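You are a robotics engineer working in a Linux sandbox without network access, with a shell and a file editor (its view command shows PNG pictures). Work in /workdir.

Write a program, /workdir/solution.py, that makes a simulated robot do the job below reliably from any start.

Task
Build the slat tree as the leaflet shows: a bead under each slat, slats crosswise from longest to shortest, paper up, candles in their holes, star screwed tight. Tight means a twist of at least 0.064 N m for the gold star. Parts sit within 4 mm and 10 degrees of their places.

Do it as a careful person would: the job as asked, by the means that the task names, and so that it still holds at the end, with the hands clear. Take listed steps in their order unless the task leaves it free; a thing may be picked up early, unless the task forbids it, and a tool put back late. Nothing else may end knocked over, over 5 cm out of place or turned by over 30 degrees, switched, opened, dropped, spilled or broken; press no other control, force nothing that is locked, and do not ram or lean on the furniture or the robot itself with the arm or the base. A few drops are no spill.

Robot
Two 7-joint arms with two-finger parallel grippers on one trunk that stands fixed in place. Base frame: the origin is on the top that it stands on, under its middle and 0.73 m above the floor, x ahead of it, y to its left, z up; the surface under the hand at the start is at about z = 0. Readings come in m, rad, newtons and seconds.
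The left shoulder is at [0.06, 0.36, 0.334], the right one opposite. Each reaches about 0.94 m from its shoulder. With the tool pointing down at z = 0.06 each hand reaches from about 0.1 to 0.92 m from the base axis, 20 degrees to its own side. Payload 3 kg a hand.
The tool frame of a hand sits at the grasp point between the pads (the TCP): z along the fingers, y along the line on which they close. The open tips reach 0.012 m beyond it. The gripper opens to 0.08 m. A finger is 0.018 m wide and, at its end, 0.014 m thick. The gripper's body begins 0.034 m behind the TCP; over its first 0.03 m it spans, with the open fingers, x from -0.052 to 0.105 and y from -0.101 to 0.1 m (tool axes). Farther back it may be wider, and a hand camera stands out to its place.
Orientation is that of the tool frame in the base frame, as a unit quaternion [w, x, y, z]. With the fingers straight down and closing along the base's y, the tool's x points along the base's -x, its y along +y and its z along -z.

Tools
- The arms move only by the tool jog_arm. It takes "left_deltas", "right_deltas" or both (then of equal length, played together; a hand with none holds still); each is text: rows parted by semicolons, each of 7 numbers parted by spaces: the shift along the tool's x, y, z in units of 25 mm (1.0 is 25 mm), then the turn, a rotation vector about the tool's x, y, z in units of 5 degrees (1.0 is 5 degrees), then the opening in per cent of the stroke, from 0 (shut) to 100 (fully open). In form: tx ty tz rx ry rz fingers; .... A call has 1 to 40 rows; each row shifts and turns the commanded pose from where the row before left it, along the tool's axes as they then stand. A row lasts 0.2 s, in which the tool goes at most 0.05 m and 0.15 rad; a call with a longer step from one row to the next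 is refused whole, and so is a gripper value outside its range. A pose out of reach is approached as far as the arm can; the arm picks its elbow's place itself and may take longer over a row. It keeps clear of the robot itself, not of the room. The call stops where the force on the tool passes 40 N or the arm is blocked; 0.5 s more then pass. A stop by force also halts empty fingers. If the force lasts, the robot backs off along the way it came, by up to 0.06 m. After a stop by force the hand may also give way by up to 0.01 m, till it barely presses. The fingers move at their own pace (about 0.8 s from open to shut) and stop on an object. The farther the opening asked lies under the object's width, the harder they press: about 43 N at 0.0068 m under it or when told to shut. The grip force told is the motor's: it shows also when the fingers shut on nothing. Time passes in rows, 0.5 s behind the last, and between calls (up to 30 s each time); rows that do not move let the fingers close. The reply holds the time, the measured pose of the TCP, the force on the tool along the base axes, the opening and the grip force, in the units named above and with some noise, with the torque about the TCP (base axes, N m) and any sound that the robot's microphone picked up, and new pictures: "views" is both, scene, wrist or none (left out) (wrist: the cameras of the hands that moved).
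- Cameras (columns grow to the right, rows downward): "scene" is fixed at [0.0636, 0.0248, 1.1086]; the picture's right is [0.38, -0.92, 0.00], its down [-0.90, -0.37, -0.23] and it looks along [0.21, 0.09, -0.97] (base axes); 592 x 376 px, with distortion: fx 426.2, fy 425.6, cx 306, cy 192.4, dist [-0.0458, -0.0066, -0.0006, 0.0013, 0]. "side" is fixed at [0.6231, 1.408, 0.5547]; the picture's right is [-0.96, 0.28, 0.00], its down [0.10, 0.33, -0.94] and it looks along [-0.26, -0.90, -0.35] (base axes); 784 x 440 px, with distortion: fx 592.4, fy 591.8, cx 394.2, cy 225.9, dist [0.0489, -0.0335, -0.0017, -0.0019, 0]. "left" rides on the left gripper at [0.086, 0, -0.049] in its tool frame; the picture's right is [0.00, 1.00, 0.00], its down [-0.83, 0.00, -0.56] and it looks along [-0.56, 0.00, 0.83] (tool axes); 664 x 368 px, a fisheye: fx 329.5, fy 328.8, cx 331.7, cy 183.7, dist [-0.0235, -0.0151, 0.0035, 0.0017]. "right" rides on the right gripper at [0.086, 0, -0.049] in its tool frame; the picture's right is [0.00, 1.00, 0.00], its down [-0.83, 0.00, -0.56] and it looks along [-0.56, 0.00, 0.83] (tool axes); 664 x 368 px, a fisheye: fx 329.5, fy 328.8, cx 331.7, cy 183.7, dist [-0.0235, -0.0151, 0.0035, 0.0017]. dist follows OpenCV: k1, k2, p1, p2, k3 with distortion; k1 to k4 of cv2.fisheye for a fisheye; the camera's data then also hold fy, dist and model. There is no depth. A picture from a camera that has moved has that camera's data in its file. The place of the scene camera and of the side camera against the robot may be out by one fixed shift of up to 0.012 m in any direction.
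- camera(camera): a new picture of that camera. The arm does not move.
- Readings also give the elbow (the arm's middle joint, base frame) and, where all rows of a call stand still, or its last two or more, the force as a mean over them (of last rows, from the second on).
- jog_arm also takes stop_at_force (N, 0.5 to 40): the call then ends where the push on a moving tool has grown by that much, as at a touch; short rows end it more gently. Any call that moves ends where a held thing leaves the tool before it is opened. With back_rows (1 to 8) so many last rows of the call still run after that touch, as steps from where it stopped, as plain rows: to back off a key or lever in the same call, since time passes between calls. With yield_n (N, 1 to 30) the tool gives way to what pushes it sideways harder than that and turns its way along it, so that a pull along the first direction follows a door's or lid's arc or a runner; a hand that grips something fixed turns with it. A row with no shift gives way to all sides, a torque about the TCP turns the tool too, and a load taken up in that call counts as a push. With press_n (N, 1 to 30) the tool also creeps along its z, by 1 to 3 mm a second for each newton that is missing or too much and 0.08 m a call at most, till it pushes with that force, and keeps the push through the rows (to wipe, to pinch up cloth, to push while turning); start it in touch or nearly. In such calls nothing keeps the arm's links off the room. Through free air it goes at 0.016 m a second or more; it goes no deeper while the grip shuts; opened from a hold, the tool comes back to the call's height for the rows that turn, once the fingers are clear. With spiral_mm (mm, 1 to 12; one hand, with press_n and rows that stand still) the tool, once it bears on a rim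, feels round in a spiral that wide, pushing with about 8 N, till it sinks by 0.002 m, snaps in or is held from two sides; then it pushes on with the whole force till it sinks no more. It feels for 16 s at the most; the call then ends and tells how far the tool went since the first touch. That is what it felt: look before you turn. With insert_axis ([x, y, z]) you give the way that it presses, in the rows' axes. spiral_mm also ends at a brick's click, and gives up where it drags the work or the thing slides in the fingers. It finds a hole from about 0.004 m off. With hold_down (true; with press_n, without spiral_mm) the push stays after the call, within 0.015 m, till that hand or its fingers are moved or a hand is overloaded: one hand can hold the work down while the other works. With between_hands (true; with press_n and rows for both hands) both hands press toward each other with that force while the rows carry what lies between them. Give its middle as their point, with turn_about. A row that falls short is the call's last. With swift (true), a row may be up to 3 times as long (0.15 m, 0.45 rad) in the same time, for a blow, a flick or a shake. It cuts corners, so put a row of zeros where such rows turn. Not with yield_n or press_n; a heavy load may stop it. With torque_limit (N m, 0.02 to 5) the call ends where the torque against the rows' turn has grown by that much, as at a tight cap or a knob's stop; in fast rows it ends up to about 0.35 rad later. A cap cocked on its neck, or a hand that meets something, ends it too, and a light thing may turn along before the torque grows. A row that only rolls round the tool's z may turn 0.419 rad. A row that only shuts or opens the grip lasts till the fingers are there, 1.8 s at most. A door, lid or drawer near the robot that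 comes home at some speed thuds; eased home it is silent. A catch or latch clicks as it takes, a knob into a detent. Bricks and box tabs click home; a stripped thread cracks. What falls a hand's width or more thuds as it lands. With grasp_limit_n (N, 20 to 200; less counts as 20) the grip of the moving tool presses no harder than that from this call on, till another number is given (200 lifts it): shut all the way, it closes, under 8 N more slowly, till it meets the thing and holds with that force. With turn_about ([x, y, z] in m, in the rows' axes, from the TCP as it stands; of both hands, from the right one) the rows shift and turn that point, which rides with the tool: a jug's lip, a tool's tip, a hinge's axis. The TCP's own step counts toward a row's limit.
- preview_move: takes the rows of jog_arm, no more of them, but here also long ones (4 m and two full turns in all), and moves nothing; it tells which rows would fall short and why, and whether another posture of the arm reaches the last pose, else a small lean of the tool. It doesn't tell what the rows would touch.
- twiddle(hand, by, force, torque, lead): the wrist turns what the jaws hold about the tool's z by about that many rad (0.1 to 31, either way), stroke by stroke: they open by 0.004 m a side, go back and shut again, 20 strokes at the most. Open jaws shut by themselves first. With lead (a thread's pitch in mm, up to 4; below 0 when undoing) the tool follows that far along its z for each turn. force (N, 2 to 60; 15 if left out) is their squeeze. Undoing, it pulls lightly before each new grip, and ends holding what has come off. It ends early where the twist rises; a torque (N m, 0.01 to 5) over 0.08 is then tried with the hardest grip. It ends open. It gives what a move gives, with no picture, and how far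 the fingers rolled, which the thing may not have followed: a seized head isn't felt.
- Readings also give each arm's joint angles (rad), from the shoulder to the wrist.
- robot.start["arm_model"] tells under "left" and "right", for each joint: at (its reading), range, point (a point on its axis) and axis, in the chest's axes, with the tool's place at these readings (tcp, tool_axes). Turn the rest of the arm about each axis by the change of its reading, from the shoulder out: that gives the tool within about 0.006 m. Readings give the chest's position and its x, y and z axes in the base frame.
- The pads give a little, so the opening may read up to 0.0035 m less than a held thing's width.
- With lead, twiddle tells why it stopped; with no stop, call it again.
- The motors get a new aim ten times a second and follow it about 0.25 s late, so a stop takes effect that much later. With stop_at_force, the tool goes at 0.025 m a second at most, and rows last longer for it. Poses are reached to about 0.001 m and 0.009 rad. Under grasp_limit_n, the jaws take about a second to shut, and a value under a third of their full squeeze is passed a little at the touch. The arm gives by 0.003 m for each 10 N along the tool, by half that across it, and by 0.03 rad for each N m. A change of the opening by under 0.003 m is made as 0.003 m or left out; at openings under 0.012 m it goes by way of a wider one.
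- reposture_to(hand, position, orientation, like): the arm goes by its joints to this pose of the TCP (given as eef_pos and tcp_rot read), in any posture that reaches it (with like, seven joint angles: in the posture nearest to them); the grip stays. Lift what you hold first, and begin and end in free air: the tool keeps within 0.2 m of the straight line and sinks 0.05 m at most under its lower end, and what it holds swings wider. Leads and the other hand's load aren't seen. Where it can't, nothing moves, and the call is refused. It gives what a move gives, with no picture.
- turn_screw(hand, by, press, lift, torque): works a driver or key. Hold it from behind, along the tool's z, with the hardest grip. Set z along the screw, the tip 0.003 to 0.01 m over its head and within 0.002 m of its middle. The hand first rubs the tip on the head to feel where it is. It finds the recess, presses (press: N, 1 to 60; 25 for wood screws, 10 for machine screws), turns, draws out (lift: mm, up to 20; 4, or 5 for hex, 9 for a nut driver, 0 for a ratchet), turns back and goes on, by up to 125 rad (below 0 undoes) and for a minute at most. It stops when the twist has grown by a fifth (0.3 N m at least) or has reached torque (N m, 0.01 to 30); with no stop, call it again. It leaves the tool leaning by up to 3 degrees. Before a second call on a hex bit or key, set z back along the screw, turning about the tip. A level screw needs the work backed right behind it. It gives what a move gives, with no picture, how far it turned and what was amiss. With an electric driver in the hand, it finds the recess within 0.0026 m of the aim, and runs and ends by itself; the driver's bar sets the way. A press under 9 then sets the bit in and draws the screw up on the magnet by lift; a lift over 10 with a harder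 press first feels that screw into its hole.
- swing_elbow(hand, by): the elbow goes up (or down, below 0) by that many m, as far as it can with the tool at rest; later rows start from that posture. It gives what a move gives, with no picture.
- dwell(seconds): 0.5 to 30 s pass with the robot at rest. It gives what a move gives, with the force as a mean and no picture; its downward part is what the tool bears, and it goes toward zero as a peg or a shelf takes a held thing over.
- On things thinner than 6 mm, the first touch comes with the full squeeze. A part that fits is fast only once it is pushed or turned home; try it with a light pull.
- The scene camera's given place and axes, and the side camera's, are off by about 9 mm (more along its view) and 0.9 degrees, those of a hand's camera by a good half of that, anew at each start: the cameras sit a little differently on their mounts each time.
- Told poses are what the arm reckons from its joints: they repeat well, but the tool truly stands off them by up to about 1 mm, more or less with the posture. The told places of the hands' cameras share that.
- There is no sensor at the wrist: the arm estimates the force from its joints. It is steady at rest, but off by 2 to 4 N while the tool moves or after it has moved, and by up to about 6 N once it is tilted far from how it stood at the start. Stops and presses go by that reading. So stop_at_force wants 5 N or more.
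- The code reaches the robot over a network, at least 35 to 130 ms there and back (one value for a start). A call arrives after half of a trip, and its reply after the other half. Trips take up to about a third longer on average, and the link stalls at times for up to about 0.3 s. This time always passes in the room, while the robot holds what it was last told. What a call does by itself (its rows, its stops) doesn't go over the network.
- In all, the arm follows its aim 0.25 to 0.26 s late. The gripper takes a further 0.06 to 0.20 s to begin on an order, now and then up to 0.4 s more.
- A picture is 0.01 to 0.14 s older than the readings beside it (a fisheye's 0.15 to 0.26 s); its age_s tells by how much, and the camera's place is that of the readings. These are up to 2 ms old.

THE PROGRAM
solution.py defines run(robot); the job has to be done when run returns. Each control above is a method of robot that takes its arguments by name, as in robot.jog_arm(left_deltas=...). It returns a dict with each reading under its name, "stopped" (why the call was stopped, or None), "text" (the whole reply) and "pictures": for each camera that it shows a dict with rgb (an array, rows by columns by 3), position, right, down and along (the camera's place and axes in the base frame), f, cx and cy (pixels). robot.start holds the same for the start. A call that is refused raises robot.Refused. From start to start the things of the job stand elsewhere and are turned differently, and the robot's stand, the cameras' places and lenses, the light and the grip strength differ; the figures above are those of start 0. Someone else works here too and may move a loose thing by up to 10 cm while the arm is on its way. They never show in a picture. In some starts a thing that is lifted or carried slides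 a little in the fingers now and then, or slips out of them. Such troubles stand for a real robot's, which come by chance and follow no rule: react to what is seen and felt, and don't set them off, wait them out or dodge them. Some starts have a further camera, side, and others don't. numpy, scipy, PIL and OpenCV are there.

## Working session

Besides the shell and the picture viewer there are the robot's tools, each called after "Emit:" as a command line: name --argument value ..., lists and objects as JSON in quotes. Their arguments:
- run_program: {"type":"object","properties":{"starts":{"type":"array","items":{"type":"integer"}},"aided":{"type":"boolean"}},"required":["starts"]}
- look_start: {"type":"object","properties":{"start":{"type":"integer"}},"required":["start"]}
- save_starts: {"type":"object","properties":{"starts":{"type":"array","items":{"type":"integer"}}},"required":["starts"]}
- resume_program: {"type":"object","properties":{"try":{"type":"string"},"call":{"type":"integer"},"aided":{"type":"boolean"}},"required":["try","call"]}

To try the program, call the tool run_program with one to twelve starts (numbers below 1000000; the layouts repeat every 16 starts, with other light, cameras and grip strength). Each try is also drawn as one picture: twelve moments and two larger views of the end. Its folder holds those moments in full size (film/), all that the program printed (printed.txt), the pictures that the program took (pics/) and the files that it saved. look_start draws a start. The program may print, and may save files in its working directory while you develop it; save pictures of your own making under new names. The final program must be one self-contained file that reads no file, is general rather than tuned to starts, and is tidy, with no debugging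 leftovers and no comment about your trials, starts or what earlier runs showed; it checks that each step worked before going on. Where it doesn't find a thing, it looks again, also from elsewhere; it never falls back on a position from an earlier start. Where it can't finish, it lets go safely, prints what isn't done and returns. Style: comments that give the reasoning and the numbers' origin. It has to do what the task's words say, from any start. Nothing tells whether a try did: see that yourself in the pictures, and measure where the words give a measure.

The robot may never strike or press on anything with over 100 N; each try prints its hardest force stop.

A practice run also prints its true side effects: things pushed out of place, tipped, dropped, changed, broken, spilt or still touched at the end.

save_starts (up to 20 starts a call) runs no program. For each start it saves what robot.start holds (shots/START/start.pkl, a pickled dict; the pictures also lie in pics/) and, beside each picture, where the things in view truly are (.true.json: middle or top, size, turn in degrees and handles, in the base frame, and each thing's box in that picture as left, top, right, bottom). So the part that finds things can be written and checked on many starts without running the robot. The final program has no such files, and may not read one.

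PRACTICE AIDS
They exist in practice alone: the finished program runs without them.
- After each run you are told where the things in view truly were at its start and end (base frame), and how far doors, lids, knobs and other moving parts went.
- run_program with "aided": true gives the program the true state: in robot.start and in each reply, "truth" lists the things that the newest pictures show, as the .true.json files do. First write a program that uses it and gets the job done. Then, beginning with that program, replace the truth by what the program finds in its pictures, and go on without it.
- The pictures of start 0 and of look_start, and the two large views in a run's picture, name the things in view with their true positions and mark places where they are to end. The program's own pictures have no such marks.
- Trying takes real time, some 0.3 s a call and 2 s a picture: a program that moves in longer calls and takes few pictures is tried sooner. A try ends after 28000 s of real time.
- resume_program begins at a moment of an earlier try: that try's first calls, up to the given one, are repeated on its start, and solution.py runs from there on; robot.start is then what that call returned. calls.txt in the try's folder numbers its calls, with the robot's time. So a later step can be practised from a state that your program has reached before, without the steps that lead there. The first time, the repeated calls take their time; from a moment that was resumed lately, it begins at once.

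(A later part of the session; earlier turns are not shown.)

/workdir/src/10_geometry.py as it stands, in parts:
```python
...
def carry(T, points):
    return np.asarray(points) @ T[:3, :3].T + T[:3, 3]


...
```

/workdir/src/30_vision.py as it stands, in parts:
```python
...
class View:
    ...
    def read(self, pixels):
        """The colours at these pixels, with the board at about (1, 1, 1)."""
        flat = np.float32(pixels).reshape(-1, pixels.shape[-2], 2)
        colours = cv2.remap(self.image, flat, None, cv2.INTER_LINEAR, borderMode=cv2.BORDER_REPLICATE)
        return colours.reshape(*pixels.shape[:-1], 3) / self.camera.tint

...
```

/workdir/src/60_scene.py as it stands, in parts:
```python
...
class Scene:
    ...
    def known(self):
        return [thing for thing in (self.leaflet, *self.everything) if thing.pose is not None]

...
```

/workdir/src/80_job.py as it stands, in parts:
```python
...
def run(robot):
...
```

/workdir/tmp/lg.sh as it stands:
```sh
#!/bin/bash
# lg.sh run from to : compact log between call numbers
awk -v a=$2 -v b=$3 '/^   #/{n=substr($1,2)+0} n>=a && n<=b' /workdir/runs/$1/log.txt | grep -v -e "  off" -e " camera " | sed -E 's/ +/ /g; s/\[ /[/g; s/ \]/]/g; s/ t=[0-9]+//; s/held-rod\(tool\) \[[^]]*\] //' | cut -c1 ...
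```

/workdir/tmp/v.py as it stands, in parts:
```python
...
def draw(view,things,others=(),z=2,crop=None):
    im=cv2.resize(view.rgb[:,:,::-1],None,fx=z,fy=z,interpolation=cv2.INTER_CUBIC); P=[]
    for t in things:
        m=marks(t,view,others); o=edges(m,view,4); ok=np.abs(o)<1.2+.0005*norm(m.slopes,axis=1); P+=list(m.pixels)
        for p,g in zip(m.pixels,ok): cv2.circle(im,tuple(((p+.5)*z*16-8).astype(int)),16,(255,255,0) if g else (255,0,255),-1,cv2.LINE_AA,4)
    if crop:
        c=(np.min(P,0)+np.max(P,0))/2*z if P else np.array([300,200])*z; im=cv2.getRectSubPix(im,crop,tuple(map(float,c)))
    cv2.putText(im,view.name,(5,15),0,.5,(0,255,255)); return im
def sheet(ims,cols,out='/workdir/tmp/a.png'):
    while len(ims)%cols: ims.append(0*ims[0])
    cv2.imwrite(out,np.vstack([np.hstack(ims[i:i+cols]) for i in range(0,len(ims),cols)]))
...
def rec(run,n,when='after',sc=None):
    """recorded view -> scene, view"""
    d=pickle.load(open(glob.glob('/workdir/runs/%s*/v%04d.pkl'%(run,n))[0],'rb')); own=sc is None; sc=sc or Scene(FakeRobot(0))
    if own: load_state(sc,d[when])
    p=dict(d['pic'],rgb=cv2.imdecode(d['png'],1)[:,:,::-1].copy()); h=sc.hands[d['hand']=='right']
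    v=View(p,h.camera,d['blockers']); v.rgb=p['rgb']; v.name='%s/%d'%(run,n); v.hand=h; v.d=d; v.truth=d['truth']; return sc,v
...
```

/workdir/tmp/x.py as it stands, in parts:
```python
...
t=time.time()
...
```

Emit:
run_program --starts '[48,49,50,67,52,53,54,55,56,57,58,59]' --aided true

```text
start 48: the program ran to its end; ended at 1350 s after 684 calls; force stops 0; side effects: none; picture: runs/041_start48/film.png
truly, at the start (base frame, m): red spacer bead middle [0.317, 0.059, 0.017], turned -56.0 degrees; longest tree slat middle [0.374, 0.5, 0.015], turned -90.0 degrees; red spacer bead middle [0.173, 0.044, 0.012], turned 54.0 degrees; extra long tree slat middle [0.173, 0.491, 0.013], turned 82.0 degrees; red spacer bead middle [0.389, 0.136, 0.017], turned 84.0 degrees; long tree slat middle [0.439, 0.49, 0.015], turned -90.0 degrees; red spacer bead middle [0.175, 0.149, 0.013], turned -88.0 degrees; medium tree slat middle [0.322, 0.551, 0.015], turned -97.0 degrees; red spacer bead middle [0.25, -0.069, 0.017], turned -70.0 degrees; short tree slat middle [0.265, -0.199, 0.015], turned 127.0 degrees; red spacer bead middle [0.48, 0.111, 0.017], turned -25.0 degrees; shortest tree slat middle [0.53, 0.531, 0.015], turned 132.0 degrees; wooden peg candle middle [0.404, 0.07, 0.034], turned -90.0 degrees; wooden peg candle middle [0.404, 0.028, 0.034], turned -90.0 degrees; wooden peg candle middle [0.404, -0.014, 0.034], turned -90.0 degrees; wooden peg candle middle [0.404, -0.056, 0.034], turned -90.0 degrees
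truly, at the end (base frame, m): red spacer bead middle [0.362, 0.23, 0.106], turned -88.0 degrees; longest tree slat middle [0.362, 0.23, 0.066], turned -90.0 degrees; extra long tree slat middle [0.362, 0.23, 0.093], turned 1.0 degrees; red spacer bead middle [0.362, 0.23, 0.052], turned 101.0 degrees; long tree slat middle [0.362, 0.23, 0.12], turned -89.0 degrees; red spacer bead middle [0.362, 0.23, 0.133], turned -109.0 degrees; medium tree slat middle [0.362, 0.23, 0.146], turned -179.0 degrees; red spacer bead middle [0.362, 0.231, 0.187], turned -1.0 degrees; short tree slat middle [0.362, 0.23, 0.173], turned -89.0 degrees; red spacer bead middle [0.361, 0.229, 0.079], turned -48.0 degrees; shortest tree slat middle [0.362, 0.23, 0.2], turned -179.0 degrees; wooden peg candle middle [0.363, 0.128, 0.086], turned -60.0 degrees; wooden peg candle middle [0.361, 0.332, 0.087], turned 50.0 degrees; wooden peg candle middle [0.274, 0.228, 0.115], turned 44.0 degrees; wooden peg candle middle [0.459, 0.235, 0.015], turned 89.0 degrees; wooden peg candle middle [0.45, 0.232, 0.113], turned -131.0 degrees
Looking again: the bead has shifted in the fingers
Looking again: the candle doesn't sit in its hole
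Looking again: the candle is out of both hands' reach
Looking again: the candle is out of both hands' reach
Looking again: the candle is out of both hands' reach
Looking again: the candle is out of both hands' reach
Looking again: the candle is out of both hands' reach
Looking again: the candle is out of both hands' reach
Not done: 1 candles aren't in their holes; the star isn't screwed tight

start 49: the program ran to its end; ended at 1599 s after 827 calls; force stops 0; side effects: none; picture: runs/041_start49/film.png
truly, at the start (base frame, m): red spacer bead middle [0.339, -0.104, 0.017], turned -111.0 degrees; longest tree slat middle [0.374, 0.55, 0.015], turned -90.0 degrees; red spacer bead middle [0.446, -0.081, 0.017], turned 14.0 degrees; extra long tree slat middle [0.23, 0.497, 0.015], turned -85.0 degrees; red spacer bead middle [0.258, -0.166, 0.014], turned -37.0 degrees; long tree slat middle [0.439, 0.54, 0.015], turned -90.0 degrees; red spacer bead middle [0.209, -0.006, 0.017], turned -136.0 degrees; medium tree slat middle [0.309, 0.52, 0.015], turned -90.0 degrees; red spacer bead middle [0.206, 0.085, 0.017], turned 97.0 degrees; short tree slat middle [0.478, 0.159, 0.015], turned 64.0 degrees; red spacer bead middle [0.284, 0.086, 0.017], turned -31.0 degrees; shortest tree slat middle [0.572, 0.535, 0.015], turned -158.0 degrees; wooden peg candle middle [0.404, 0.12, 0.034], turned -90.0 degrees; wooden peg candle middle [0.404, 0.078, 0.034], turned -90.0 degrees; wooden peg candle middle [0.404, 0.036, 0.034], turned -90.0 degrees; wooden peg candle middle [0.404, -0.006, 0.034], turned -90.0 degrees
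truly, at the end (base frame, m): red spacer bead middle [0.355, 0.283, 0.16], turned -41.0 degrees; longest tree slat middle [0.355, 0.283, 0.066], turned -92.0 degrees; red spacer bead middle [0.355, 0.283, 0.133], turned -2.0 degrees; extra long tree slat middle [0.355, 0.283, 0.093], turned 179.0 degrees; red spacer bead middle [0.355, 0.283, 0.187], turned 159.0 degrees; long tree slat middle [0.355, 0.283, 0.119], turned -91.0 degrees; red spacer bead middle [0.355, 0.283, 0.106], turned 137.0 degrees; medium tree slat middle [0.355, 0.283, 0.146], turned 179.0 degrees; red spacer bead middle [0.355, 0.283, 0.079], turned 17.0 degrees; short tree slat middle [0.355, 0.283, 0.173], turned 89.0 degrees; red spacer bead middle [0.355, 0.284, 0.052], turned -57.0 degrees; shortest tree slat middle [0.355, 0.283, 0.2], turned 179.0 degrees; wooden peg candle middle [0.353, 0.182, 0.089], turned -66.0 degrees; wooden peg candle middle [0.358, 0.385, 0.088], turned 48.0 degrees; wooden peg candle middle [0.268, 0.285, 0.113], turned 44.0 degrees; wooden peg candle middle [0.441, 0.281, 0.114], turned 142.0 degrees
Looking again: the 230 mm slat slipped out of the fingers
The tree is built.

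start 50: the program ran to its end; ended at 1542 s after 749 calls; force stops 2, the hardest at 40 N; side effects: none; picture: runs/041_start50/film.png
truly, at the start (base frame, m): red spacer bead middle [0.276, -0.146, 0.017], turned 31.0 degrees; longest tree slat middle [0.374, 0.45, 0.015], turned -90.0 degrees; red spacer bead middle [0.479, 0.049, 0.017], turned 68.0 degrees; extra long tree slat middle [0.207, 0.51, 0.015], turned 68.0 degrees; red spacer bead middle [0.451, -0.175, 0.017], turned -57.0 degrees; long tree slat middle [0.439, 0.44, 0.015], turned -90.0 degrees; red spacer bead middle [0.195, -0.041, 0.017], turned -51.0 degrees; medium tree slat middle [0.309, 0.42, 0.015], turned -90.0 degrees; red spacer bead middle [0.498, 0.156, 0.017], turned 2.0 degrees; short tree slat middle [0.484, -0.06, 0.015], turned -90.0 degrees; red spacer bead middle [0.175, 0.052, 0.013], turned -109.0 degrees; shortest tree slat middle [0.528, 0.427, 0.015], turned -169.0 degrees; wooden peg candle middle [0.404, 0.02, 0.034], turned -90.0 degrees; wooden peg candle middle [0.404, -0.022, 0.034], turned -90.0 degrees; wooden peg candle middle [0.404, -0.064, 0.034], turned -90.0 degrees; wooden peg candle middle [0.404, -0.106, 0.034], turned -90.0 degrees
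truly, at the end (base frame, m): red spacer bead middle [0.358, 0.181, 0.16], turned 125.0 degrees; longest tree slat middle [0.359, 0.18, 0.066], turned -89.0 degrees; red spacer bead middle [0.359, 0.179, 0.079], turned 89.0 degrees; extra long tree slat middle [0.359, 0.18, 0.093], turned 0.0 degrees; red spacer bead middle [0.451, -0.175, 0.017], turned -57.0 degrees; long tree slat middle [0.359, 0.18, 0.119], turned -89.0 degrees; red spacer bead middle [0.359, 0.18, 0.133], turned -32.0 degrees; medium tree slat middle [0.359, 0.18, 0.146], turned 180.0 degrees; red spacer bead middle [0.359, 0.181, 0.052], turned 34.0 degrees; short tree slat middle [0.529, -0.093, 0.024], turned -87.0 degrees; red spacer bead middle [0.359, 0.18, 0.106], turned -104.0 degrees; shortest tree slat middle [0.528, 0.427, 0.015], turned -169.0 degrees; wooden peg candle middle [0.404, 0.02, 0.034], turned -90.0 degrees; wooden peg candle middle [0.404, -0.022, 0.034], turned -90.0 degrees; wooden peg candle middle [0.404, -0.064, 0.034], turned -90.0 degrees; wooden peg candle middle [0.404, -0.106, 0.034], turned -90.0 degrees
Looking again: the bead isn't where it was
Looking again: the right hand fell short: stopped in row 3 (right hand): the force on the tool passed its limit at 40 N (the readings are from after the stop); the commanded pose is now the measured one
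Looking again: the bead is out of both hands' reach
Looking again: the bead has shifted in the fingers
Looking again: the 110 mm slat isn't where it was
Looking again: no 110 mm slat is to be seen
Looking again: no 110 mm slat is to be seen
Looking again: no 110 mm slat is to be seen
Looking again: no 110 mm slat is to be seen
Looking again: no 110 mm slat is to be seen
Not done: 3 beads and slats aren't on the rod; 6 candles aren't in their holes; the star isn't screwed tight

start 67: the program ran to its end; ended at 1905 s after 777 calls; force stops 0; side effects: none; picture: runs/041_start67/film.png
truly, at the start (base frame, m): red spacer bead middle [0.194, -0.149, 0.017], turned 105.0 degrees; longest tree slat middle [0.374, 0.25, 0.015], turned -90.0 degrees; red spacer bead middle [0.203, -0.087, 0.017], turned -46.0 degrees; extra long tree slat middle [0.254, 0.196, 0.015], turned 93.0 degrees; red spacer bead middle [0.511, -0.409, 0.017], turned -21.0 degrees; long tree slat middle [0.439, 0.24, 0.015], turned -90.0 degrees; red spacer bead middle [0.424, -0.452, 0.017], turned 129.0 degrees; medium tree slat middle [0.133, 0.181, 0.006], turned 91.0 degrees; red spacer bead middle [0.543, -0.287, 0.017], turned 101.0 degrees; short tree slat middle [0.456, -0.186, 0.015], turned -88.0 degrees; red spacer bead middle [0.245, -0.414, 0.017], turned -178.0 degrees; shortest tree slat middle [0.513, 0.268, 0.015], turned 126.0 degrees; wooden peg candle middle [0.404, -0.18, 0.034], turned -90.0 degrees; wooden peg candle middle [0.404, -0.222, 0.034], turned -90.0 degrees; wooden peg candle middle [0.404, -0.264, 0.034], turned -90.0 degrees; wooden peg candle middle [0.404, -0.306, 0.034], turned -90.0 degrees
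truly, at the end (base frame, m): red spacer bead middle [0.358, -0.02, 0.052], turned 158.0 degrees; longest tree slat middle [0.358, -0.02, 0.066], turned 90.0 degrees; red spacer bead middle [0.358, -0.02, 0.16], turned -140.0 degrees; extra long tree slat middle [0.359, -0.02, 0.093], turned 2.0 degrees; red spacer bead middle [0.358, -0.02, 0.106], turned 46.0 degrees; long tree slat middle [0.359, -0.019, 0.119], turned -89.0 degrees; red spacer bead middle [0.358, -0.02, 0.133], turned 176.0 degrees; medium tree slat middle [0.359, -0.02, 0.146], turned -179.0 degrees; red spacer bead middle [0.543, -0.287, 0.017], turned 101.0 degrees; short tree slat middle [0.611, -0.473, 0.011], turned 0.0 degrees; red spacer bead middle [0.358, -0.02, 0.079], turned 164.0 degrees; shortest tree slat middle [0.513, 0.268, 0.015], turned 126.0 degrees; wooden peg candle middle [0.404, -0.18, 0.034], turned -90.0 degrees; wooden peg candle middle [0.404, -0.222, 0.034], turned -90.0 degrees; wooden peg candle middle [0.404, -0.264, 0.034], turned -90.0 degrees; wooden peg candle middle [0.404, -0.306, 0.034], turned -90.0 degrees
Looking again: the bead has shifted in the fingers
Looking again: the bead is out of both hands' reach
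Looking again: no 110 mm slat is to be seen
Looking again: no 110 mm slat is to be seen
Looking again: no 110 mm slat is to be seen
Looking again: no 110 mm slat is to be seen
Looking again: no 110 mm slat is to be seen
Looking again: no 110 mm slat is to be seen
Not done: 3 beads and slats aren't on the rod; 6 candles aren't in their holes; the star isn't screwed tight

start 52: the program ran to its end; ended at 1387 s after 774 calls; force stops 0; side effects: none; picture: runs/041_start52/film.png
truly, at the start (base frame, m): red spacer bead middle [0.19, 0.102, 0.017], turned -157.0 degrees; longest tree slat middle [0.315, 0.491, 0.015], turned -76.0 degrees; red spacer bead middle [0.484, 0.104, 0.017], turned -84.0 degrees; extra long tree slat middle [0.244, 0.495, 0.015], turned -90.0 degrees; red spacer bead middle [0.466, -0.137, 0.017], turned 57.0 degrees; long tree slat middle [0.45, 0.512, 0.015], turned -104.0 degrees; red spacer bead middle [0.204, -0.154, 0.017], turned 170.0 degrees; medium tree slat middle [0.172, 0.445, 0.012], turned 96.0 degrees; red spacer bead middle [0.178, -0.054, 0.014], turned 48.0 degrees; short tree slat middle [0.491, -0.036, 0.015], turned 81.0 degrees; red spacer bead middle [0.366, -0.171, 0.017], turned -70.0 degrees; shortest tree slat middle [0.546, 0.531, 0.015], turned -48.0 degrees; wooden peg candle middle [0.404, 0.07, 0.034], turned -90.0 degrees; wooden peg candle middle [0.404, 0.028, 0.034], turned -90.0 degrees; wooden peg candle middle [0.404, -0.014, 0.034], turned -90.0 degrees; wooden peg candle middle [0.404, -0.056, 0.034], turned -90.0 degrees
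truly, at the end (base frame, m): red spacer bead middle [0.357, 0.235, 0.079], turned 136.0 degrees; longest tree slat middle [0.356, 0.236, 0.066], turned 88.0 degrees; red spacer bead middle [0.357, 0.236, 0.052], turned -89.0 degrees; extra long tree slat middle [0.356, 0.235, 0.093], turned 179.0 degrees; red spacer bead middle [0.357, 0.236, 0.133], turned 41.0 degrees; long tree slat middle [0.356, 0.235, 0.119], turned -90.0 degrees; red spacer bead middle [0.357, 0.236, 0.187], turned -176.0 degrees; medium tree slat middle [0.356, 0.235, 0.146], turned -1.0 degrees; red spacer bead middle [0.357, 0.236, 0.106], turned 45.0 degrees; short tree slat middle [0.357, 0.236, 0.173], turned 89.0 degrees; red spacer bead middle [0.357, 0.235, 0.16], turned -100.0 degrees; shortest tree slat middle [0.356, 0.235, 0.2], turned -1.0 degrees; wooden peg candle middle [0.36, 0.338, 0.086], turned 58.0 degrees; wooden peg candle middle [0.352, 0.134, 0.086], turned -65.0 degrees; wooden peg candle middle [0.27, 0.237, 0.116], turned 45.0 degrees; wooden peg candle middle [0.442, 0.234, 0.115], turned -132.0 degrees
The tree is built.

start 53: the program ran to its end; ended at 1405 s after 802 calls; force stops 0; side effects: none; picture: runs/041_start53/film.png
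truly, at the start (base frame, m): red spacer bead middle [0.34, -0.118, 0.017], turned -75.0 degrees; longest tree slat middle [0.375, 0.479, 0.015], turned -96.0 degrees; red spacer bead middle [0.178, -0.047, 0.014], turned -160.0 degrees; extra long tree slat middle [0.23, 0.408, 0.015], turned -105.0 degrees; red spacer bead middle [0.177, 0.035, 0.013], turned -59.0 degrees; long tree slat middle [0.439, 0.44, 0.015], turned -90.0 degrees; red spacer bead middle [0.311, 0.089, 0.017], turned -100.0 degrees; medium tree slat middle [0.309, 0.42, 0.015], turned -90.0 degrees; red spacer bead middle [0.57, -0.09, 0.017], turned -26.0 degrees; short tree slat middle [0.482, -0.11, 0.015], turned -138.0 degrees; red spacer bead middle [0.32, -0.267, 0.013], turned 17.0 degrees; shortest tree slat middle [0.553, 0.423, 0.015], turned -173.0 degrees; wooden peg candle middle [0.404, 0.02, 0.034], turned -90.0 degrees; wooden peg candle middle [0.404, -0.022, 0.034], turned -90.0 degrees; wooden peg candle middle [0.404, -0.064, 0.034], turned -90.0 degrees; wooden peg candle middle [0.404, -0.106, 0.034], turned -90.0 degrees
truly, at the end (base frame, m): red spacer bead middle [0.367, 0.178, 0.133], turned -2.0 degrees; longest tree slat middle [0.367, 0.179, 0.066], turned 90.0 degrees; red spacer bead middle [0.368, 0.178, 0.106], turned -168.0 degrees; extra long tree slat middle [0.367, 0.179, 0.093], turned 180.0 degrees; red spacer bead middle [0.367, 0.178, 0.079], turned -85.0 degrees; long tree slat middle [0.367, 0.178, 0.119], turned -91.0 degrees; red spacer bead middle [0.367, 0.178, 0.052], turned -119.0 degrees; medium tree slat middle [0.367, 0.178, 0.146], turned 179.0 degrees; short tree slat middle [0.367, 0.178, 0.173], turned -90.0 degrees; red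 spacer bead middle [0.367, 0.178, 0.187], turned -156.0 degrees; shortest tree slat middle [0.367, 0.178, 0.2], turned -1.0 degrees; wooden peg candle middle [0.367, 0.279, 0.09], turned 114.0 degrees; wooden peg candle middle [0.368, 0.076, 0.087], turned 109.0 degrees; wooden peg candle middle [0.282, 0.179, 0.117], turned 47.0 degrees; wooden peg candle middle [0.453, 0.179, 0.115], turned -133.0 degrees; wooden peg candle middle [0.367, 0.106, 0.141], turned 131.0 degrees
Looking again: the bead slipped out of the fingers
The tree is built.

start 54: the program ran to its end; ended at 1552 s after 770 calls; force stops 0; side effects: none; picture: runs/041_start54/film.png
truly, at the start (base frame, m): red spacer bead middle [0.168, 0.086, 0.017], turned -70.0 degrees; longest tree slat middle [0.324, 0.5, 0.015], turned -90.0 degrees; red spacer bead middle [0.234, -0.219, 0.012], turned 169.0 degrees; extra long tree slat middle [0.105, 0.481, 0.013], turned -12.0 degrees; red spacer bead middle [0.305, 0.085, 0.017], turned -146.0 degrees; long tree slat middle [0.389, 0.49, 0.015], turned -90.0 degrees; red spacer bead middle [0.447, -0.166, 0.017], turned 67.0 degrees; medium tree slat middle [0.251, 0.439, 0.015], turned 85.0 degrees; red spacer bead middle [0.214, 0.2, 0.017], turned -15.0 degrees; short tree slat middle [0.326, -0.221, 0.013], turned 139.0 degrees; red spacer bead middle [0.139, -0.069, 0.017], turned -162.0 degrees; shortest tree slat middle [0.49, 0.512, 0.015], turned -82.0 degrees; wooden peg candle middle [0.354, 0.07, 0.034], turned -90.0 degrees; wooden peg candle middle [0.354, 0.028, 0.034], turned -90.0 degrees; wooden peg candle middle [0.354, -0.014, 0.034], turned -90.0 degrees; wooden peg candle middle [0.354, -0.056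, 0.034], turned -90.0 degrees
truly, at the end (base frame, m): red spacer bead middle [0.304, 0.224, 0.079], turned -119.0 degrees; longest tree slat middle [0.304, 0.224, 0.066], turned 33.0 degrees; red spacer bead middle [0.304, 0.224, 0.187], turned -61.0 degrees; extra long tree slat middle [0.304, 0.225, 0.093], turned -57.0 degrees; red spacer bead middle [0.305, 0.225, 0.106], turned 130.0 degrees; long tree slat middle [0.304, 0.225, 0.119], turned 33.0 degrees; red spacer bead middle [0.304, 0.225, 0.16], turned 74.0 degrees; medium tree slat middle [0.303, 0.224, 0.146], turned -57.0 degrees; red spacer bead middle [0.304, 0.225, 0.052], turned -99.0 degrees; short tree slat middle [0.303, 0.224, 0.173], turned -147.0 degrees; red spacer bead middle [0.303, 0.224, 0.133], turned -148.0 degrees; shortest tree slat middle [0.304, 0.224, 0.2], turned 123.0 degrees; wooden peg candle middle [0.391, 0.281, 0.087], turned -10.0 degrees; wooden peg candle middle [0.218, 0.168, 0.089], turned 83.0 degrees; wooden peg candle middle [0.352, 0.151, 0.113], turned 157.0 degrees; wooden peg candle middle [0.257, 0.298, 0.115], turned -14.0 degrees
Looking again: the 110 mm slat slipped out of the fingers
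Looking again: no free way for the right arm
Looking again: the candle doesn't sit in its hole
Looking again: the candle is out of both hands' reach
Looking again: the candle is out of both hands' reach
Looking again: the candle is out of both hands' reach
Looking again: the candle is out of both hands' reach
Looking again: the candle is out of both hands' reach
Not done: 1 candles aren't in their holes; the star isn't screwed tight

start 55: the program ran to its end; ended at 1652 s after 883 calls; force stops 0; side effects: none; picture: runs/041_start55/film.png
truly, at the start (base frame, m): red spacer bead middle [0.243, 0.241, 0.017], turned 141.0 degrees; longest tree slat middle [0.374, 0.55, 0.015], turned -90.0 degrees; red spacer bead middle [0.234, 0.11, 0.017], turned -85.0 degrees; extra long tree slat middle [0.176, 0.543, 0.014], turned 39.0 degrees; red spacer bead middle [0.52, -0.068, 0.017], turned 161.0 degrees; long tree slat middle [0.439, 0.54, 0.015], turned -90.0 degrees; red spacer bead middle [0.491, 0.374, 0.017], turned -33.0 degrees; medium tree slat middle [0.309, 0.52, 0.015], turned -90.0 degrees; red spacer bead middle [0.242, 0.06, 0.017], turned -117.0 degrees; short tree slat middle [0.285, -0.087, 0.015], turned 145.0 degrees; red spacer bead middle [0.177, 0.089, 0.013], turned -157.0 degrees; shortest tree slat middle [0.564, 0.576, 0.015], turned -25.0 degrees; wooden peg candle middle [0.404, 0.12, 0.034], turned -90.0 degrees; wooden peg candle middle [0.404, 0.078, 0.034], turned -90.0 degrees; wooden peg candle middle [0.404, 0.036, 0.034], turned -90.0 degrees; wooden peg candle middle [0.404, -0.006, 0.034], turned -90.0 degrees
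truly, at the end (base frame, m): red spacer bead middle [0.359, 0.283, 0.052], turned 83.0 degrees; longest tree slat middle [0.359, 0.284, 0.066], turned -91.0 degrees; red spacer bead middle [0.358, 0.284, 0.106], turned -155.0 degrees; extra long tree slat middle [0.358, 0.284, 0.093], turned -1.0 degrees; red spacer bead middle [0.358, 0.284, 0.187], turned 110.0 degrees; long tree slat middle [0.358, 0.284, 0.119], turned -91.0 degrees; red spacer bead middle [0.357, 0.284, 0.079], turned -46.0 degrees; medium tree slat middle [0.358, 0.284, 0.146], turned 179.0 degrees; red spacer bead middle [0.358, 0.283, 0.133], turned -131.0 degrees; short tree slat middle [0.358, 0.284, 0.173], turned 89.0 degrees; shortest tree slat middle [0.358, 0.284, 0.2], turned 180.0 degrees; wooden peg candle middle [0.357, 0.18, 0.087], turned -67.0 degrees; wooden peg candle middle [0.36, 0.386, 0.086], turned 43.0 degrees; wooden peg candle middle [0.273, 0.285, 0.116], turned 45.0 degrees; wooden peg candle middle [0.447, 0.283, 0.113], turned 152.0 degrees; wooden peg candle middle [0.357, 0.212, 0.142], turned 150.0 degrees
Looking again: the fingers missed the 230 mm slat
The tree is built.

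start 56: the program ran to its end; ended at 1541 s after 796 calls; force stops 1, the hardest at 40 N; side effects: none; picture: runs/041_start56/film.png
truly, at the start (base frame, m): red spacer bead middle [0.212, 0.229, 0.017], turned -138.0 degrees; longest tree slat middle [0.324, 0.55, 0.015], turned -90.0 degrees; red spacer bead middle [0.214, 0.105, 0.017], turned 51.0 degrees; extra long tree slat middle [0.137, 0.578, 0.015], turned 76.0 degrees; red spacer bead middle [0.299, 0.147, 0.017], turned 107.0 degrees; long tree slat middle [0.389, 0.54, 0.015], turned -90.0 degrees; red spacer bead middle [0.222, -0.102, 0.017], turned -6.0 degrees; medium tree slat middle [0.259, 0.52, 0.015], turned -90.0 degrees; red spacer bead middle [0.285, -0.167, 0.013], turned -42.0 degrees; short tree slat middle [0.468, 0.026, 0.015], turned 17.0 degrees; red spacer bead middle [0.224, 0.162, 0.017], turned 91.0 degrees; shortest tree slat middle [0.511, 0.568, 0.015], turned 33.0 degrees; wooden peg candle middle [0.354, 0.12, 0.034], turned -90.0 degrees; wooden peg candle middle [0.354, 0.078, 0.034], turned -90.0 degrees; wooden peg candle middle [0.354, 0.036, 0.034], turned -90.0 degrees; wooden peg candle middle [0.354, -0.006, 0.034], turned -90.0 degrees
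truly, at the end (base frame, m): red spacer bead middle [0.307, 0.277, 0.052], turned -75.0 degrees; longest tree slat middle [0.308, 0.278, 0.066], turned 145.0 degrees; red spacer bead middle [0.308, 0.278, 0.106], turned 76.0 degrees; extra long tree slat middle [0.307, 0.278, 0.093], turned 55.0 degrees; red spacer bead middle [0.308, 0.277, 0.133], turned 148.0 degrees; long tree slat middle [0.308, 0.278, 0.119], turned 145.0 degrees; red spacer bead middle [0.309, 0.278, 0.16], turned 8.0 degrees; medium tree slat middle [0.308, 0.278, 0.146], turned -124.0 degrees; red spacer bead middle [0.308, 0.278, 0.187], turned -169.0 degrees; short tree slat middle [0.308, 0.278, 0.173], turned 146.0 degrees; red spacer bead middle [0.308, 0.278, 0.079], turned 98.0 degrees; shortest tree slat middle [0.308, 0.278, 0.2], turned -122.0 degrees; wooden peg candle middle [0.182, 0.007, 0.015], turned -47.0 degrees; wooden peg candle middle [0.224, 0.336, 0.086], turned 81.0 degrees; wooden peg candle middle [0.392, 0.219, 0.089], turned -171.0 degrees; wooden peg candle middle [0.258, 0.206, 0.113], turned 83.0 degrees
Looking again: the bead isn't where it was
Looking again: the bead isn't where it was
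Looking again: the 80 mm slat has shifted in the fingers
Looking again: the fingers missed the candle
Looking again: the candle slipped out of the fingers
Looking again: the candle is out of both hands' reach
Looking again: the candle is out of both hands' reach
Looking again: the candle is out of both hands' reach
Looking again: the candle is out of both hands' reach
Looking again: the candle is out of both hands' reach
Not done: 3 candles aren't in their holes; the star isn't screwed tight

start 57: the program ran to its end; ended at 964 s after 475 calls; force stops 0; side effects: none; picture: runs/041_start57/film.png
truly, at the start (base frame, m): red spacer bead middle [0.176, 0.236, 0.013], turned 130.0 degrees; longest tree slat middle [0.374, 0.55, 0.015], turned -90.0 degrees; red spacer bead middle [0.426, -0.141, 0.017], turned -120.0 degrees; extra long tree slat middle [0.239, 0.577, 0.015], turned 84.0 degrees; red spacer bead middle [0.174, 0.153, 0.012], turned -84.0 degrees; long tree slat middle [0.143, 0.524, 0.006], turned -84.0 degrees; red spacer bead middle [0.352, 0.115, 0.017], turned -94.0 degrees; medium tree slat middle [0.324, 0.648, 0.015], turned -92.0 degrees; red spacer bead middle [0.24, 0.181, 0.017], turned 171.0 degrees; short tree slat middle [0.327, -0.17, 0.013], turned -15.0 degrees; red spacer bead middle [0.2, 0.069, 0.017], turned 145.0 degrees; shortest tree slat middle [0.504, 0.5, 0.015], turned -90.0 degrees; wooden peg candle middle [0.404, 0.12, 0.034], turned -90.0 degrees; wooden peg candle middle [0.404, 0.078, 0.034], turned -90.0 degrees; wooden peg candle middle [0.404, 0.036, 0.034], turned -90.0 degrees; wooden peg candle middle [0.404, -0.006, 0.034], turned -90.0 degrees
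truly, at the end (base frame, m): red spacer bead middle [0.176, 0.236, 0.013], turned 130.0 degrees; longest tree slat middle [0.359, 0.281, 0.066], turned -90.0 degrees; red spacer bead middle [0.426, -0.141, 0.017], turned -120.0 degrees; extra long tree slat middle [0.358, 0.28, 0.208], turned 0.0 degrees; red spacer bead middle [0.174, 0.153, 0.012], turned -84.0 degrees; long tree slat middle [0.143, 0.524, 0.006], turned -84.0 degrees; red spacer bead middle [0.359, 0.28, 0.079], turned -83.0 degrees; medium tree slat middle [0.324, 0.648, 0.015], turned -92.0 degrees; red spacer bead middle [0.36, 0.281, 0.052], turned 134.0 degrees; short tree slat middle [0.327, -0.17, 0.013], turned -15.0 degrees; red spacer bead middle [0.2, 0.069, 0.017], turned 145.0 degrees; shortest tree slat middle [0.504, 0.5, 0.015], turned -90.0 degrees; wooden peg candle middle [0.404, 0.12, 0.034], turned -90.0 degrees; wooden peg candle middle [0.404, 0.078, 0.034], turned -90.0 degrees; wooden peg candle middle [0.404, 0.036, 0.034], turned -90.0 degrees; wooden peg candle middle [0.404, -0.006, 0.034], turned -90.0 degrees
Looking again: the bead isn't where it was
Looking again: the 200 mm slat didn't slide down to its place
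Looking again: no 200 mm slat is to be seen
Looking again: no 200 mm slat is to be seen
Looking again: no 200 mm slat is to be seen
Looking again: no 200 mm slat is to be seen
Looking again: no 200 mm slat is to be seen
Not done: 9 beads and slats aren't on the rod; 6 candles aren't in their holes; the star isn't screwed tight

start 58: the program ran to its end; ended at 1498 s after 810 calls; force stops 0; side effects: none; picture: runs/041_start58/film.png
truly, at the start (base frame, m): red spacer bead middle [0.337, -0.197, 0.017], turned -171.0 degrees; longest tree slat middle [0.324, 0.5, 0.015], turned -90.0 degrees; red spacer bead middle [0.392, 0.03, 0.017], turned -94.0 degrees; extra long tree slat middle [0.133, 0.534, 0.015], turned -111.0 degrees; red spacer bead middle [0.127, -0.132, 0.013], turned 110.0 degrees; long tree slat middle [0.419, 0.496, 0.015], turned 89.0 degrees; red spacer bead middle [0.232, -0.078, 0.017], turned 51.0 degrees; medium tree slat middle [0.259, 0.47, 0.015], turned -90.0 degrees; red spacer bead middle [0.483, -0.061, 0.017], turned -54.0 degrees; short tree slat middle [0.435, -0.141, 0.015], turned 35.0 degrees; red spacer bead middle [0.174, -0.205, 0.017], turned 1.0 degrees; shortest tree slat middle [0.519, 0.5, 0.015], turned -118.0 degrees; wooden peg candle middle [0.354, 0.07, 0.034], turned -90.0 degrees; wooden peg candle middle [0.354, 0.028, 0.034], turned -90.0 degrees; wooden peg candle middle [0.354, -0.014, 0.034], turned -90.0 degrees; wooden peg candle middle [0.354, -0.056, 0.034], turned -90.0 degrees
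truly, at the end (base frame, m): red spacer bead middle [0.321, 0.227, 0.16], turned 166.0 degrees; longest tree slat middle [0.321, 0.227, 0.066], turned 89.0 degrees; red spacer bead middle [0.321, 0.227, 0.052], turned -109.0 degrees; extra long tree slat middle [0.321, 0.227, 0.093], turned 180.0 degrees; red spacer bead middle [0.321, 0.227, 0.133], turned 95.0 degrees; long tree slat middle [0.321, 0.227, 0.119], turned -90.0 degrees; red spacer bead middle [0.322, 0.227, 0.079], turned 47.0 degrees; medium tree slat middle [0.321, 0.227, 0.146], turned 179.0 degrees; red spacer bead middle [0.321, 0.227, 0.106], turned -16.0 degrees; short tree slat middle [0.321, 0.227, 0.173], turned 89.0 degrees; red spacer bead middle [0.321, 0.227, 0.187], turned -42.0 degrees; shortest tree slat middle [0.321, 0.227, 0.2], turned 179.0 degrees; wooden peg candle middle [0.322, 0.329, 0.086], turned 59.0 degrees; wooden peg candle middle [0.32, 0.125, 0.086], turned 136.0 degrees; wooden peg candle middle [0.234, 0.228, 0.115], turned 43.0 degrees; wooden peg candle middle [0.408, 0.227, 0.114], turned 149.0 degrees
The tree is built.

start 59: the program ran to its end; ended at 467 s after 233 calls; force stops 0; side effects: none; picture: runs/041_start59/film.png
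truly, at the start (base frame, m): red spacer bead middle [0.376, -0.131, 0.017], turned 155.0 degrees; longest tree slat middle [0.157, 0.512, 0.012], turned -72.0 degrees; red spacer bead middle [0.322, 0.132, 0.017], turned 9.0 degrees; extra long tree slat middle [0.244, 0.545, 0.015], turned -90.0 degrees; red spacer bead middle [0.358, 0.038, 0.017], turned 107.0 degrees; long tree slat middle [0.439, 0.54, 0.015], turned -90.0 degrees; red spacer bead middle [0.223, -0.085, 0.017], turned -27.0 degrees; medium tree slat middle [0.309, 0.52, 0.015], turned -90.0 degrees; red spacer bead middle [0.494, 0.135, 0.017], turned 43.0 degrees; short tree slat middle [0.479, -0.058, 0.015], turned 42.0 degrees; red spacer bead middle [0.317, -0.098, 0.017], turned -18.0 degrees; shortest tree slat middle [0.58, 0.561, 0.015], turned -52.0 degrees; wooden peg candle middle [0.404, 0.12, 0.034], turned -90.0 degrees; wooden peg candle middle [0.404, 0.078, 0.034], turned -90.0 degrees; wooden peg candle middle [0.404, 0.036, 0.034], turned -90.0 degrees; wooden peg candle middle [0.404, -0.006, 0.034], turned -90.0 degrees
truly, at the end (base frame, m): red spacer bead middle [0.376, -0.131, 0.017], turned 155.0 degrees; longest tree slat middle [0.157, 0.512, 0.012], turned -72.0 degrees; red spacer bead middle [0.322, 0.132, 0.017], turned 9.0 degrees; extra long tree slat middle [0.244, 0.545, 0.015], turned -90.0 degrees; red spacer bead middle [0.358, 0.038, 0.017], turned 107.0 degrees; long tree slat middle [0.439, 0.54, 0.015], turned -90.0 degrees; red spacer bead middle [0.223, -0.085, 0.017], turned -27.0 degrees; medium tree slat middle [0.309, 0.52, 0.015], turned -90.0 degrees; red spacer bead middle [0.494, 0.135, 0.017], turned 43.0 degrees; short tree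 slat middle [0.479, -0.058, 0.015], turned 42.0 degrees; red spacer bead middle [0.317, -0.098, 0.017], turned -18.0 degrees; shortest tree slat middle [0.58, 0.561, 0.015], turned -52.0 degrees; wooden peg candle middle [0.404, 0.12, 0.034], turned -90.0 degrees; wooden peg candle middle [0.404, 0.078, 0.034], turned -90.0 degrees; wooden peg candle middle [0.404, 0.036, 0.034], turned -90.0 degrees; wooden peg candle middle [0.404, -0.006, 0.034], turned -90.0 degrees
Looking again: the bead isn't where it was
Looking again: the bead isn't where it was
Looking again: the bead isn't where it was
Looking again: the bead isn't where it was
Looking again: the bead isn't where it was
Looking again: the bead isn't where it was
Not done: 12 beads and slats aren't on the rod; 6 candles aren't in their holes; the star isn't screwed tight
```

```bash
cd /workdir
for s in 48 49 50 67 52 53 54 55 56 57 58 59; do echo "== $s $(grep END runs/041_start$s/log.txt)"; awk '/^   #/{n=substr($1,2)} /TROUBLE|  == /{printf "%s:%s; ", n, substr($0,3,52)}' runs/041_start$s/log.txt | sed 's/TROUBLE //g; s/the //g' | cut -c1-620; echo; done
```

```text
== 48 END real 2395 cpu 259 calls 684
201:== lay_aside; 206:bead has shifted in fingers; 470:candle doesn't sit in its hole; 538:== unblock; 538:candle is out of both hands' reach; 567:== unblock; 567:candle is out of both hands' reach; 596:== unblock; 596:candle is out of both hands' reach; 625:== unblock; 625:candle is out of both hands' reach; 654:== unblock; 654:candle is out of both hands' reach; 683:== unblock; 683:candle is out of both hands' reach; 

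== 49 END real 3852 cpu 277 calls 827
80:== unblock; 99:== lay_aside; 116:230 mm slat slipped out of fingers; 248:== unblock; 259:== lay_aside; 376:== unblock; 459:== swivel -30; 540:== swivel 60; 576:== swivel -26.609117284562572; 599:== hand_over; 

== 50 END real 2119 cpu 329 calls 749
60:== unblock; 71:bead isn't where it was; 98:== unblock; 105:right hand fell short: stopped in row 3 ; 138:== unblock; 138:bead is out of both hands' reach; 319:== lay_aside; 325:bead has shifted in fingers; 419:== unblock; 429:== unblock; 441:== unblock; 449:== unblock; 457:110 mm slat isn't where it was; 516:no 110 mm slat is to be seen; 574:no 110 mm slat is to be seen; 632:no 110 mm slat is to be seen; 690:no 110 mm slat is to be seen; 748:no 110 mm slat is to be seen; 

== 67 END real 2620 cpu 603 calls 777
112:== lay_aside; 118:bead has shifted in fingers; 189:== lay_aside; 204:== lay_aside; 310:== unblock; 310:bead is out of both hands' reach; 442:no 110 mm slat is to be seen; 508:no 110 mm slat is to be seen; 574:no 110 mm slat is to be seen; 641:no 110 mm slat is to be seen; 708:no 110 mm slat is to be seen; 775:no 110 mm slat is to be seen; 

== 52 END real 4140 cpu 181 calls 774
475:== hand_over; 

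== 53 END real 4442 cpu 311 calls 802
89:== lay_aside; 123:bead slipped out of fingers; 336:== unblock; 505:== hand_over; 

== 54 END real 2831 cpu 325 calls 770
89:== lay_aside; 272:110 mm slat slipped out of fingers; 359:== lay_aside; 389:== swivel 30; 479:== swivel -60; 507:no free way for right arm; 549:== swivel 90; 618:candle doesn't sit in its hole; 649:== unblock; 649:candle is out of both hands' reach; 679:== unblock; 679:candle is out of both hands' reach; 709:== unblock; 709:candle is out of both hands' reach; 739:== unblock; 739:candle is out of both hands' reach; 769:== unblock; 769:candle is out of both hands' reach; 

== 55 END real 4809 cpu 361 calls 883
90:== lay_aside; 106:fingers missed 230 mm slat; 423:== swivel -30; 525:== swivel 60; 561:== swivel -29.888613265497526; 585:== hand_over; 

== 56 END real 2273 cpu 283 calls 796
74:bead isn't where it was; 107:bead isn't where it was; 145:== lay_aside; 362:== unblock; 375:== unblock; 396:== lay_aside; 401:80 mm slat has shifted in fingers; 462:== lay_aside; 475:fingers missed candle; 549:== swivel -60; 615:== hand_over; 631:== lay_aside; 646:candle slipped out of fingers; 674:== unblock; 674:candle is out of both hands' reach; 704:== unblock; 704:candle is out of both hands' reach; 734:== unblock; 734:candle is out of both hands' reach; 764:== unblock; 764:candle is out of both hands' reach; 794:== unblock; 794:candle is out of both hands' reach; 

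== 57 END real 1341 cpu 223 calls 475
109:bead isn't where it was; 186:200 mm slat didn't slide down to its pla; 242:no 200 mm slat is to be seen; 300:no 200 mm slat is to be seen; 358:no 200 mm slat is to be seen; 416:no 200 mm slat is to be seen; 474:no 200 mm slat is to be seen; 

== 58 END real 4432 cpu 257 calls 810
89:== lay_aside; 201:== lay_aside; 331:== swivel 30; 394:== swivel -60; 456:== swivel 90; 511:== swivel -55.486623670403965; 535:== hand_over; 

== 59 END real 759 cpu 107 calls 233
65:bead isn't where it was; 98:bead isn't where it was; 131:bead isn't where it was; 164:bead isn't where it was; 197:bead isn't where it was; 230:bead isn't where it was; 
```

```bash
cd /workdir && tmp/lg.sh 041_start59 56 66 170 | tail -12; tmp/lg.sh 041_start57 104 109 170 | tail -6;  tmp/lg.sh 041_start56 70 74 170 | tail -5; tmp/lg.sh 041_start50 66 71 170 | tail -7; cat tmp/show.py
```

```text
 fit candle True 0.74/7.10 [401.6 -7.4 7.8] h89.3 ERR [-2. -1.8 -1.7] tilt 1/0
 fit candle True 0.74/7.51 [402.2 75.8 8.6] h88.1 ERR [-1.5 -2. -0.9] tilt 1/0
 fit candle True 0.79/7.16 [402.3 118.3 8.6] h89.3 ERR [-1.4 -1.5 -0.9] tilt 1/0
 surveyed 354s missing [] 0 0
STEP 0 0 call 60 real 354 cpu 52
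 way bead 2.5s right cost 3.3 grasp 0.0 lean 0 yaw 111
 #61 jog_ r [358.3 279.8 254.1] F [1.2 1.3 -0.1] Tz 0.00 gap 42.9 
 #62 repo r [316.3 189.1 379.7] F [1.2 0.6 1.2] Tz -0.03 gap 42.9 
 #63 repo r [320.2 133.3 82.8] F [1.3 -0.7 0.3] Tz 0.11 gap 42.9 
 fit bead False 0.76/1.00 0.76/1.00 0.00/0.38 0.07/1.00 0.00/0.48 0.44/0.17 0.35/1.00 0.15/0.67..11 
 TROUBLE the bead isn't where it was
 #66 repo r [319.2 133. 102.4] F [1.5 0. -1.6] Tz -0.08 gap 42.9 
 #104 repo l [116.3 698. 401.1] F [1.3 0.3 0.5] Tz 0.03 gap 43.2 
 #105 repo l [-240.4 739.6 420.1] F [0.5 0.3 0.4] Tz 0.06 gap 43.2 
 #106 repo r [499.1 -321. 560.5] F [-1.1 0.3 0.9] Tz 0.09 gap 42.5 
 #107 repo r [351.2 115.8 83.8] F [-0.2 1. 3.1] Tz 0.32 gap 42.5 
 fit bead False 0.77/1.00 0.79/1.00 0.46/0.35 0.19/0.45 0.29/1.00 0.07/1.00 0.13/1.00 0.27/0.61..13 
 TROUBLE the bead isn't where it was
 way bead 1.1s right cost 11.7 grasp 0.0 lean 0 yaw 103
 #71 repo r [257.2 143. 262.] F [0.6 0.6 -0.4] Tz 0.01 gap 42.5 
 #72 repo r [297.1 147.8 82.1] F [1.4 -1.7 -0.8] Tz 0.04 gap 42.5 
 fit bead False 0.76/1.00 0.76/1.00 0.89/0.21 0.02/0.40 0.13/1.00 0.18/0.86 0.09/1.00 0.37/0.51..13 
 TROUBLE the bead isn't where it was
 fit bead True 0.98/1.00 [500.4 155.3 15.] h-25.9 ERR [2.4 -0.7 -2.] tilt 2/0
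 #67 jog_ l [486.7 160.4 38.] F [-0.4 0.8 3.1] Tz 0.14 gap 0.0 stop_=6 STOP stopped in row 4 (left hand): the force on the tool changed by as much as was asked; the comma
 #68 jog_ l [456.1 185.6 35.7] F [0.1 0.4 0.7] Tz -0.05 gap 0.0 
 #69 jog_ l [455.7 185.3 87.9] F [-1.7 -0.4 0.5] Tz -0.10 gap 0.0 
 fit bead False 0.00/1.00 0.00/0.40 0.00/0.67 0.44/0.21 0.20/0.37 0.00/0.46 0.06/0.70 0.05/1.00..10 
 TROUBLE the bead isn't where it was
# show.py run n n n ... : overlays (after fits)
exec(open('/workdir/tmp/v.py').read())
ims=[]
for n in sys.argv[2:]:
    sc,v=rec(sys.argv[1],int(n.strip('b')),'before' if 'b' in n else 'after'); ims.append(draw(v,sc.known()[1:],sc.known(),z=1.5 if len(sys.argv)>3 else 2))
sheet(ims,2 if len(ims)>1 else 1)
```

```bash
cd /workdir && cat > tmp/show2.py <<'E'
# show2.py run/n[:thing-name-part] ... : crops round held thing or named thing
exec(open('/workdir/tmp/v.py').read())
ims=[]
for a in sys.argv[1:]:
    a,_,what=a.partition(':'); run,n=a.split('/'); b='b' in n
    sc,v=rec(run.replace('.','_start'),int(n.strip('b')),'before' if b else 'after')
    if what:
        aim=carry(v.hand.pose,(0,0,.05)); T=[min([t for t in sc.known() if what in t.name],key=lambda t:norm(t.place-aim))]
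        if 'F' in n: pass
        ims.append(draw(v,T,sc.known(),z=3,crop=(440,330)))
    else: ims.append(cv2.resize(draw(v,sc.known()[1:],sc.known(),z=1.5),(660,366),interpolation=cv2.INTER_AREA))
sheet(ims,min(len(ims),3 if what else 2))
E
python tmp/show2.py 041.59/65b:bead 041.57/109b:bead 041.56/74b:bead 041.50/64b:bead 041.50/71b:bead 041.56/107b:bead 2>&1 | tail -3; ls runs/041_start50/v006*
```

```text
         ~~~^^^^^^^^^^^^^^^^^^^^^^^^^^^^^^^^^^^^^^^^^^^^^^^^^^^^^^^^^^^^^^^^^^^^^^^^
  File "<string>", line 89, in rec
IndexError: list index out of range
runs/041_start50/v0060.pkl
runs/041_start50/v0066.pkl
```

```bash
cd /workdir && python tmp/show2.py 041.59/65b:bead 041.57/109b:bead 041.56/74b:bead 041.50/66b:bead 041.50/71b:bead 041.56/107b:bead 2>&1 | tail -3
```

```text
(no output)
```

View /workdir/tmp/a.png

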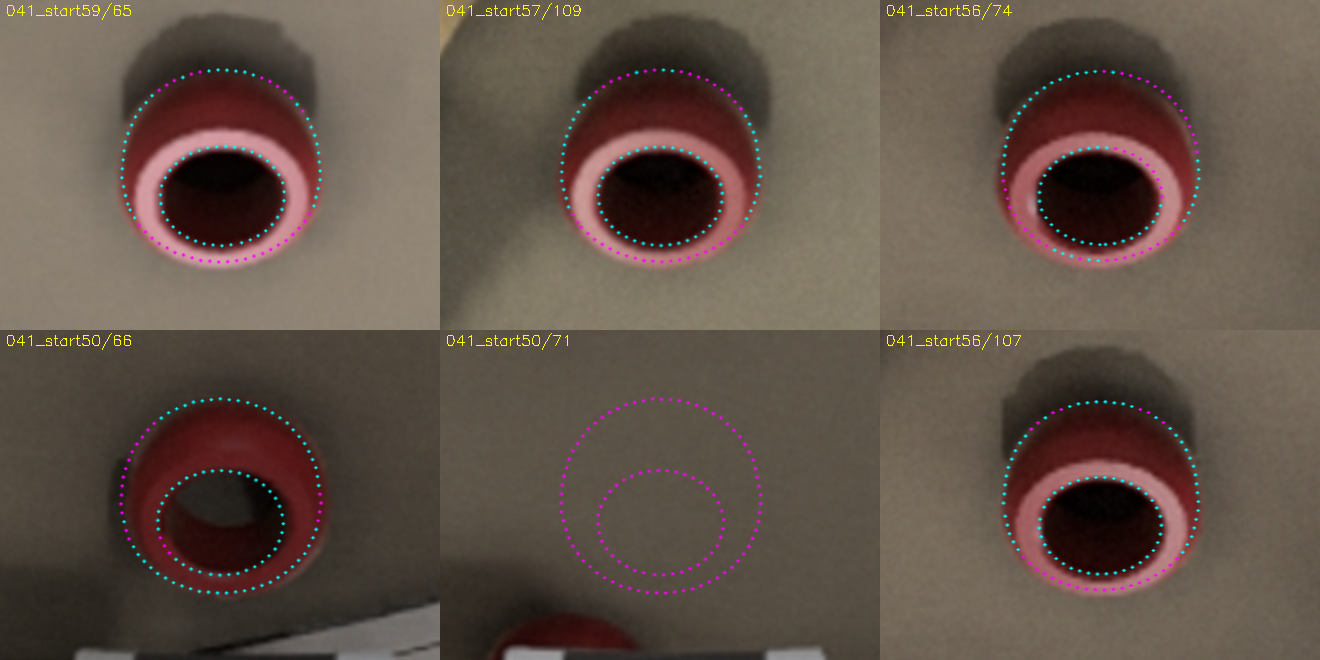

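```bash
cd /workdir && for x in "48 199 201" "50 317 319" "67 110 112" "56 394 396"; do set -- $x; tmp/lg.sh 041_start$1 $2 $3 170 | grep -e fit -e tree| tail -2; done; python tmp/show2.py 041.48/201b:bead 041.50/319b:bead 041.67/112b:bead "041.56/396b:80 mm" 2>&1 | tail -3
```

```text
 fit bead False 0.71/0.93 0.70/0.92 0.70/0.92 0.70/0.92 0.71/0.92 0.71/0.93 0.67/0.97 0.58/0.98..15 
 fit bead False 0.64/0.98 0.63/0.99 0.63/0.99 0.70/0.95 0.63/0.99 0.64/0.98 0.64/0.98 0.62/0.97..15 
 fit bead False 0.66/0.99 0.65/0.99 0.62/0.97 0.56/0.97 0.60/0.97 0.66/0.99 0.59/0.97 0.67/0.99..15 
 fit 80 mm slat False 0.57/0.94 0.55/0.93 0.49/0.71 0.36/1.00 0.49/0.71 0.57/0.94 0.57/0.94 0.57/0.93..15 
```

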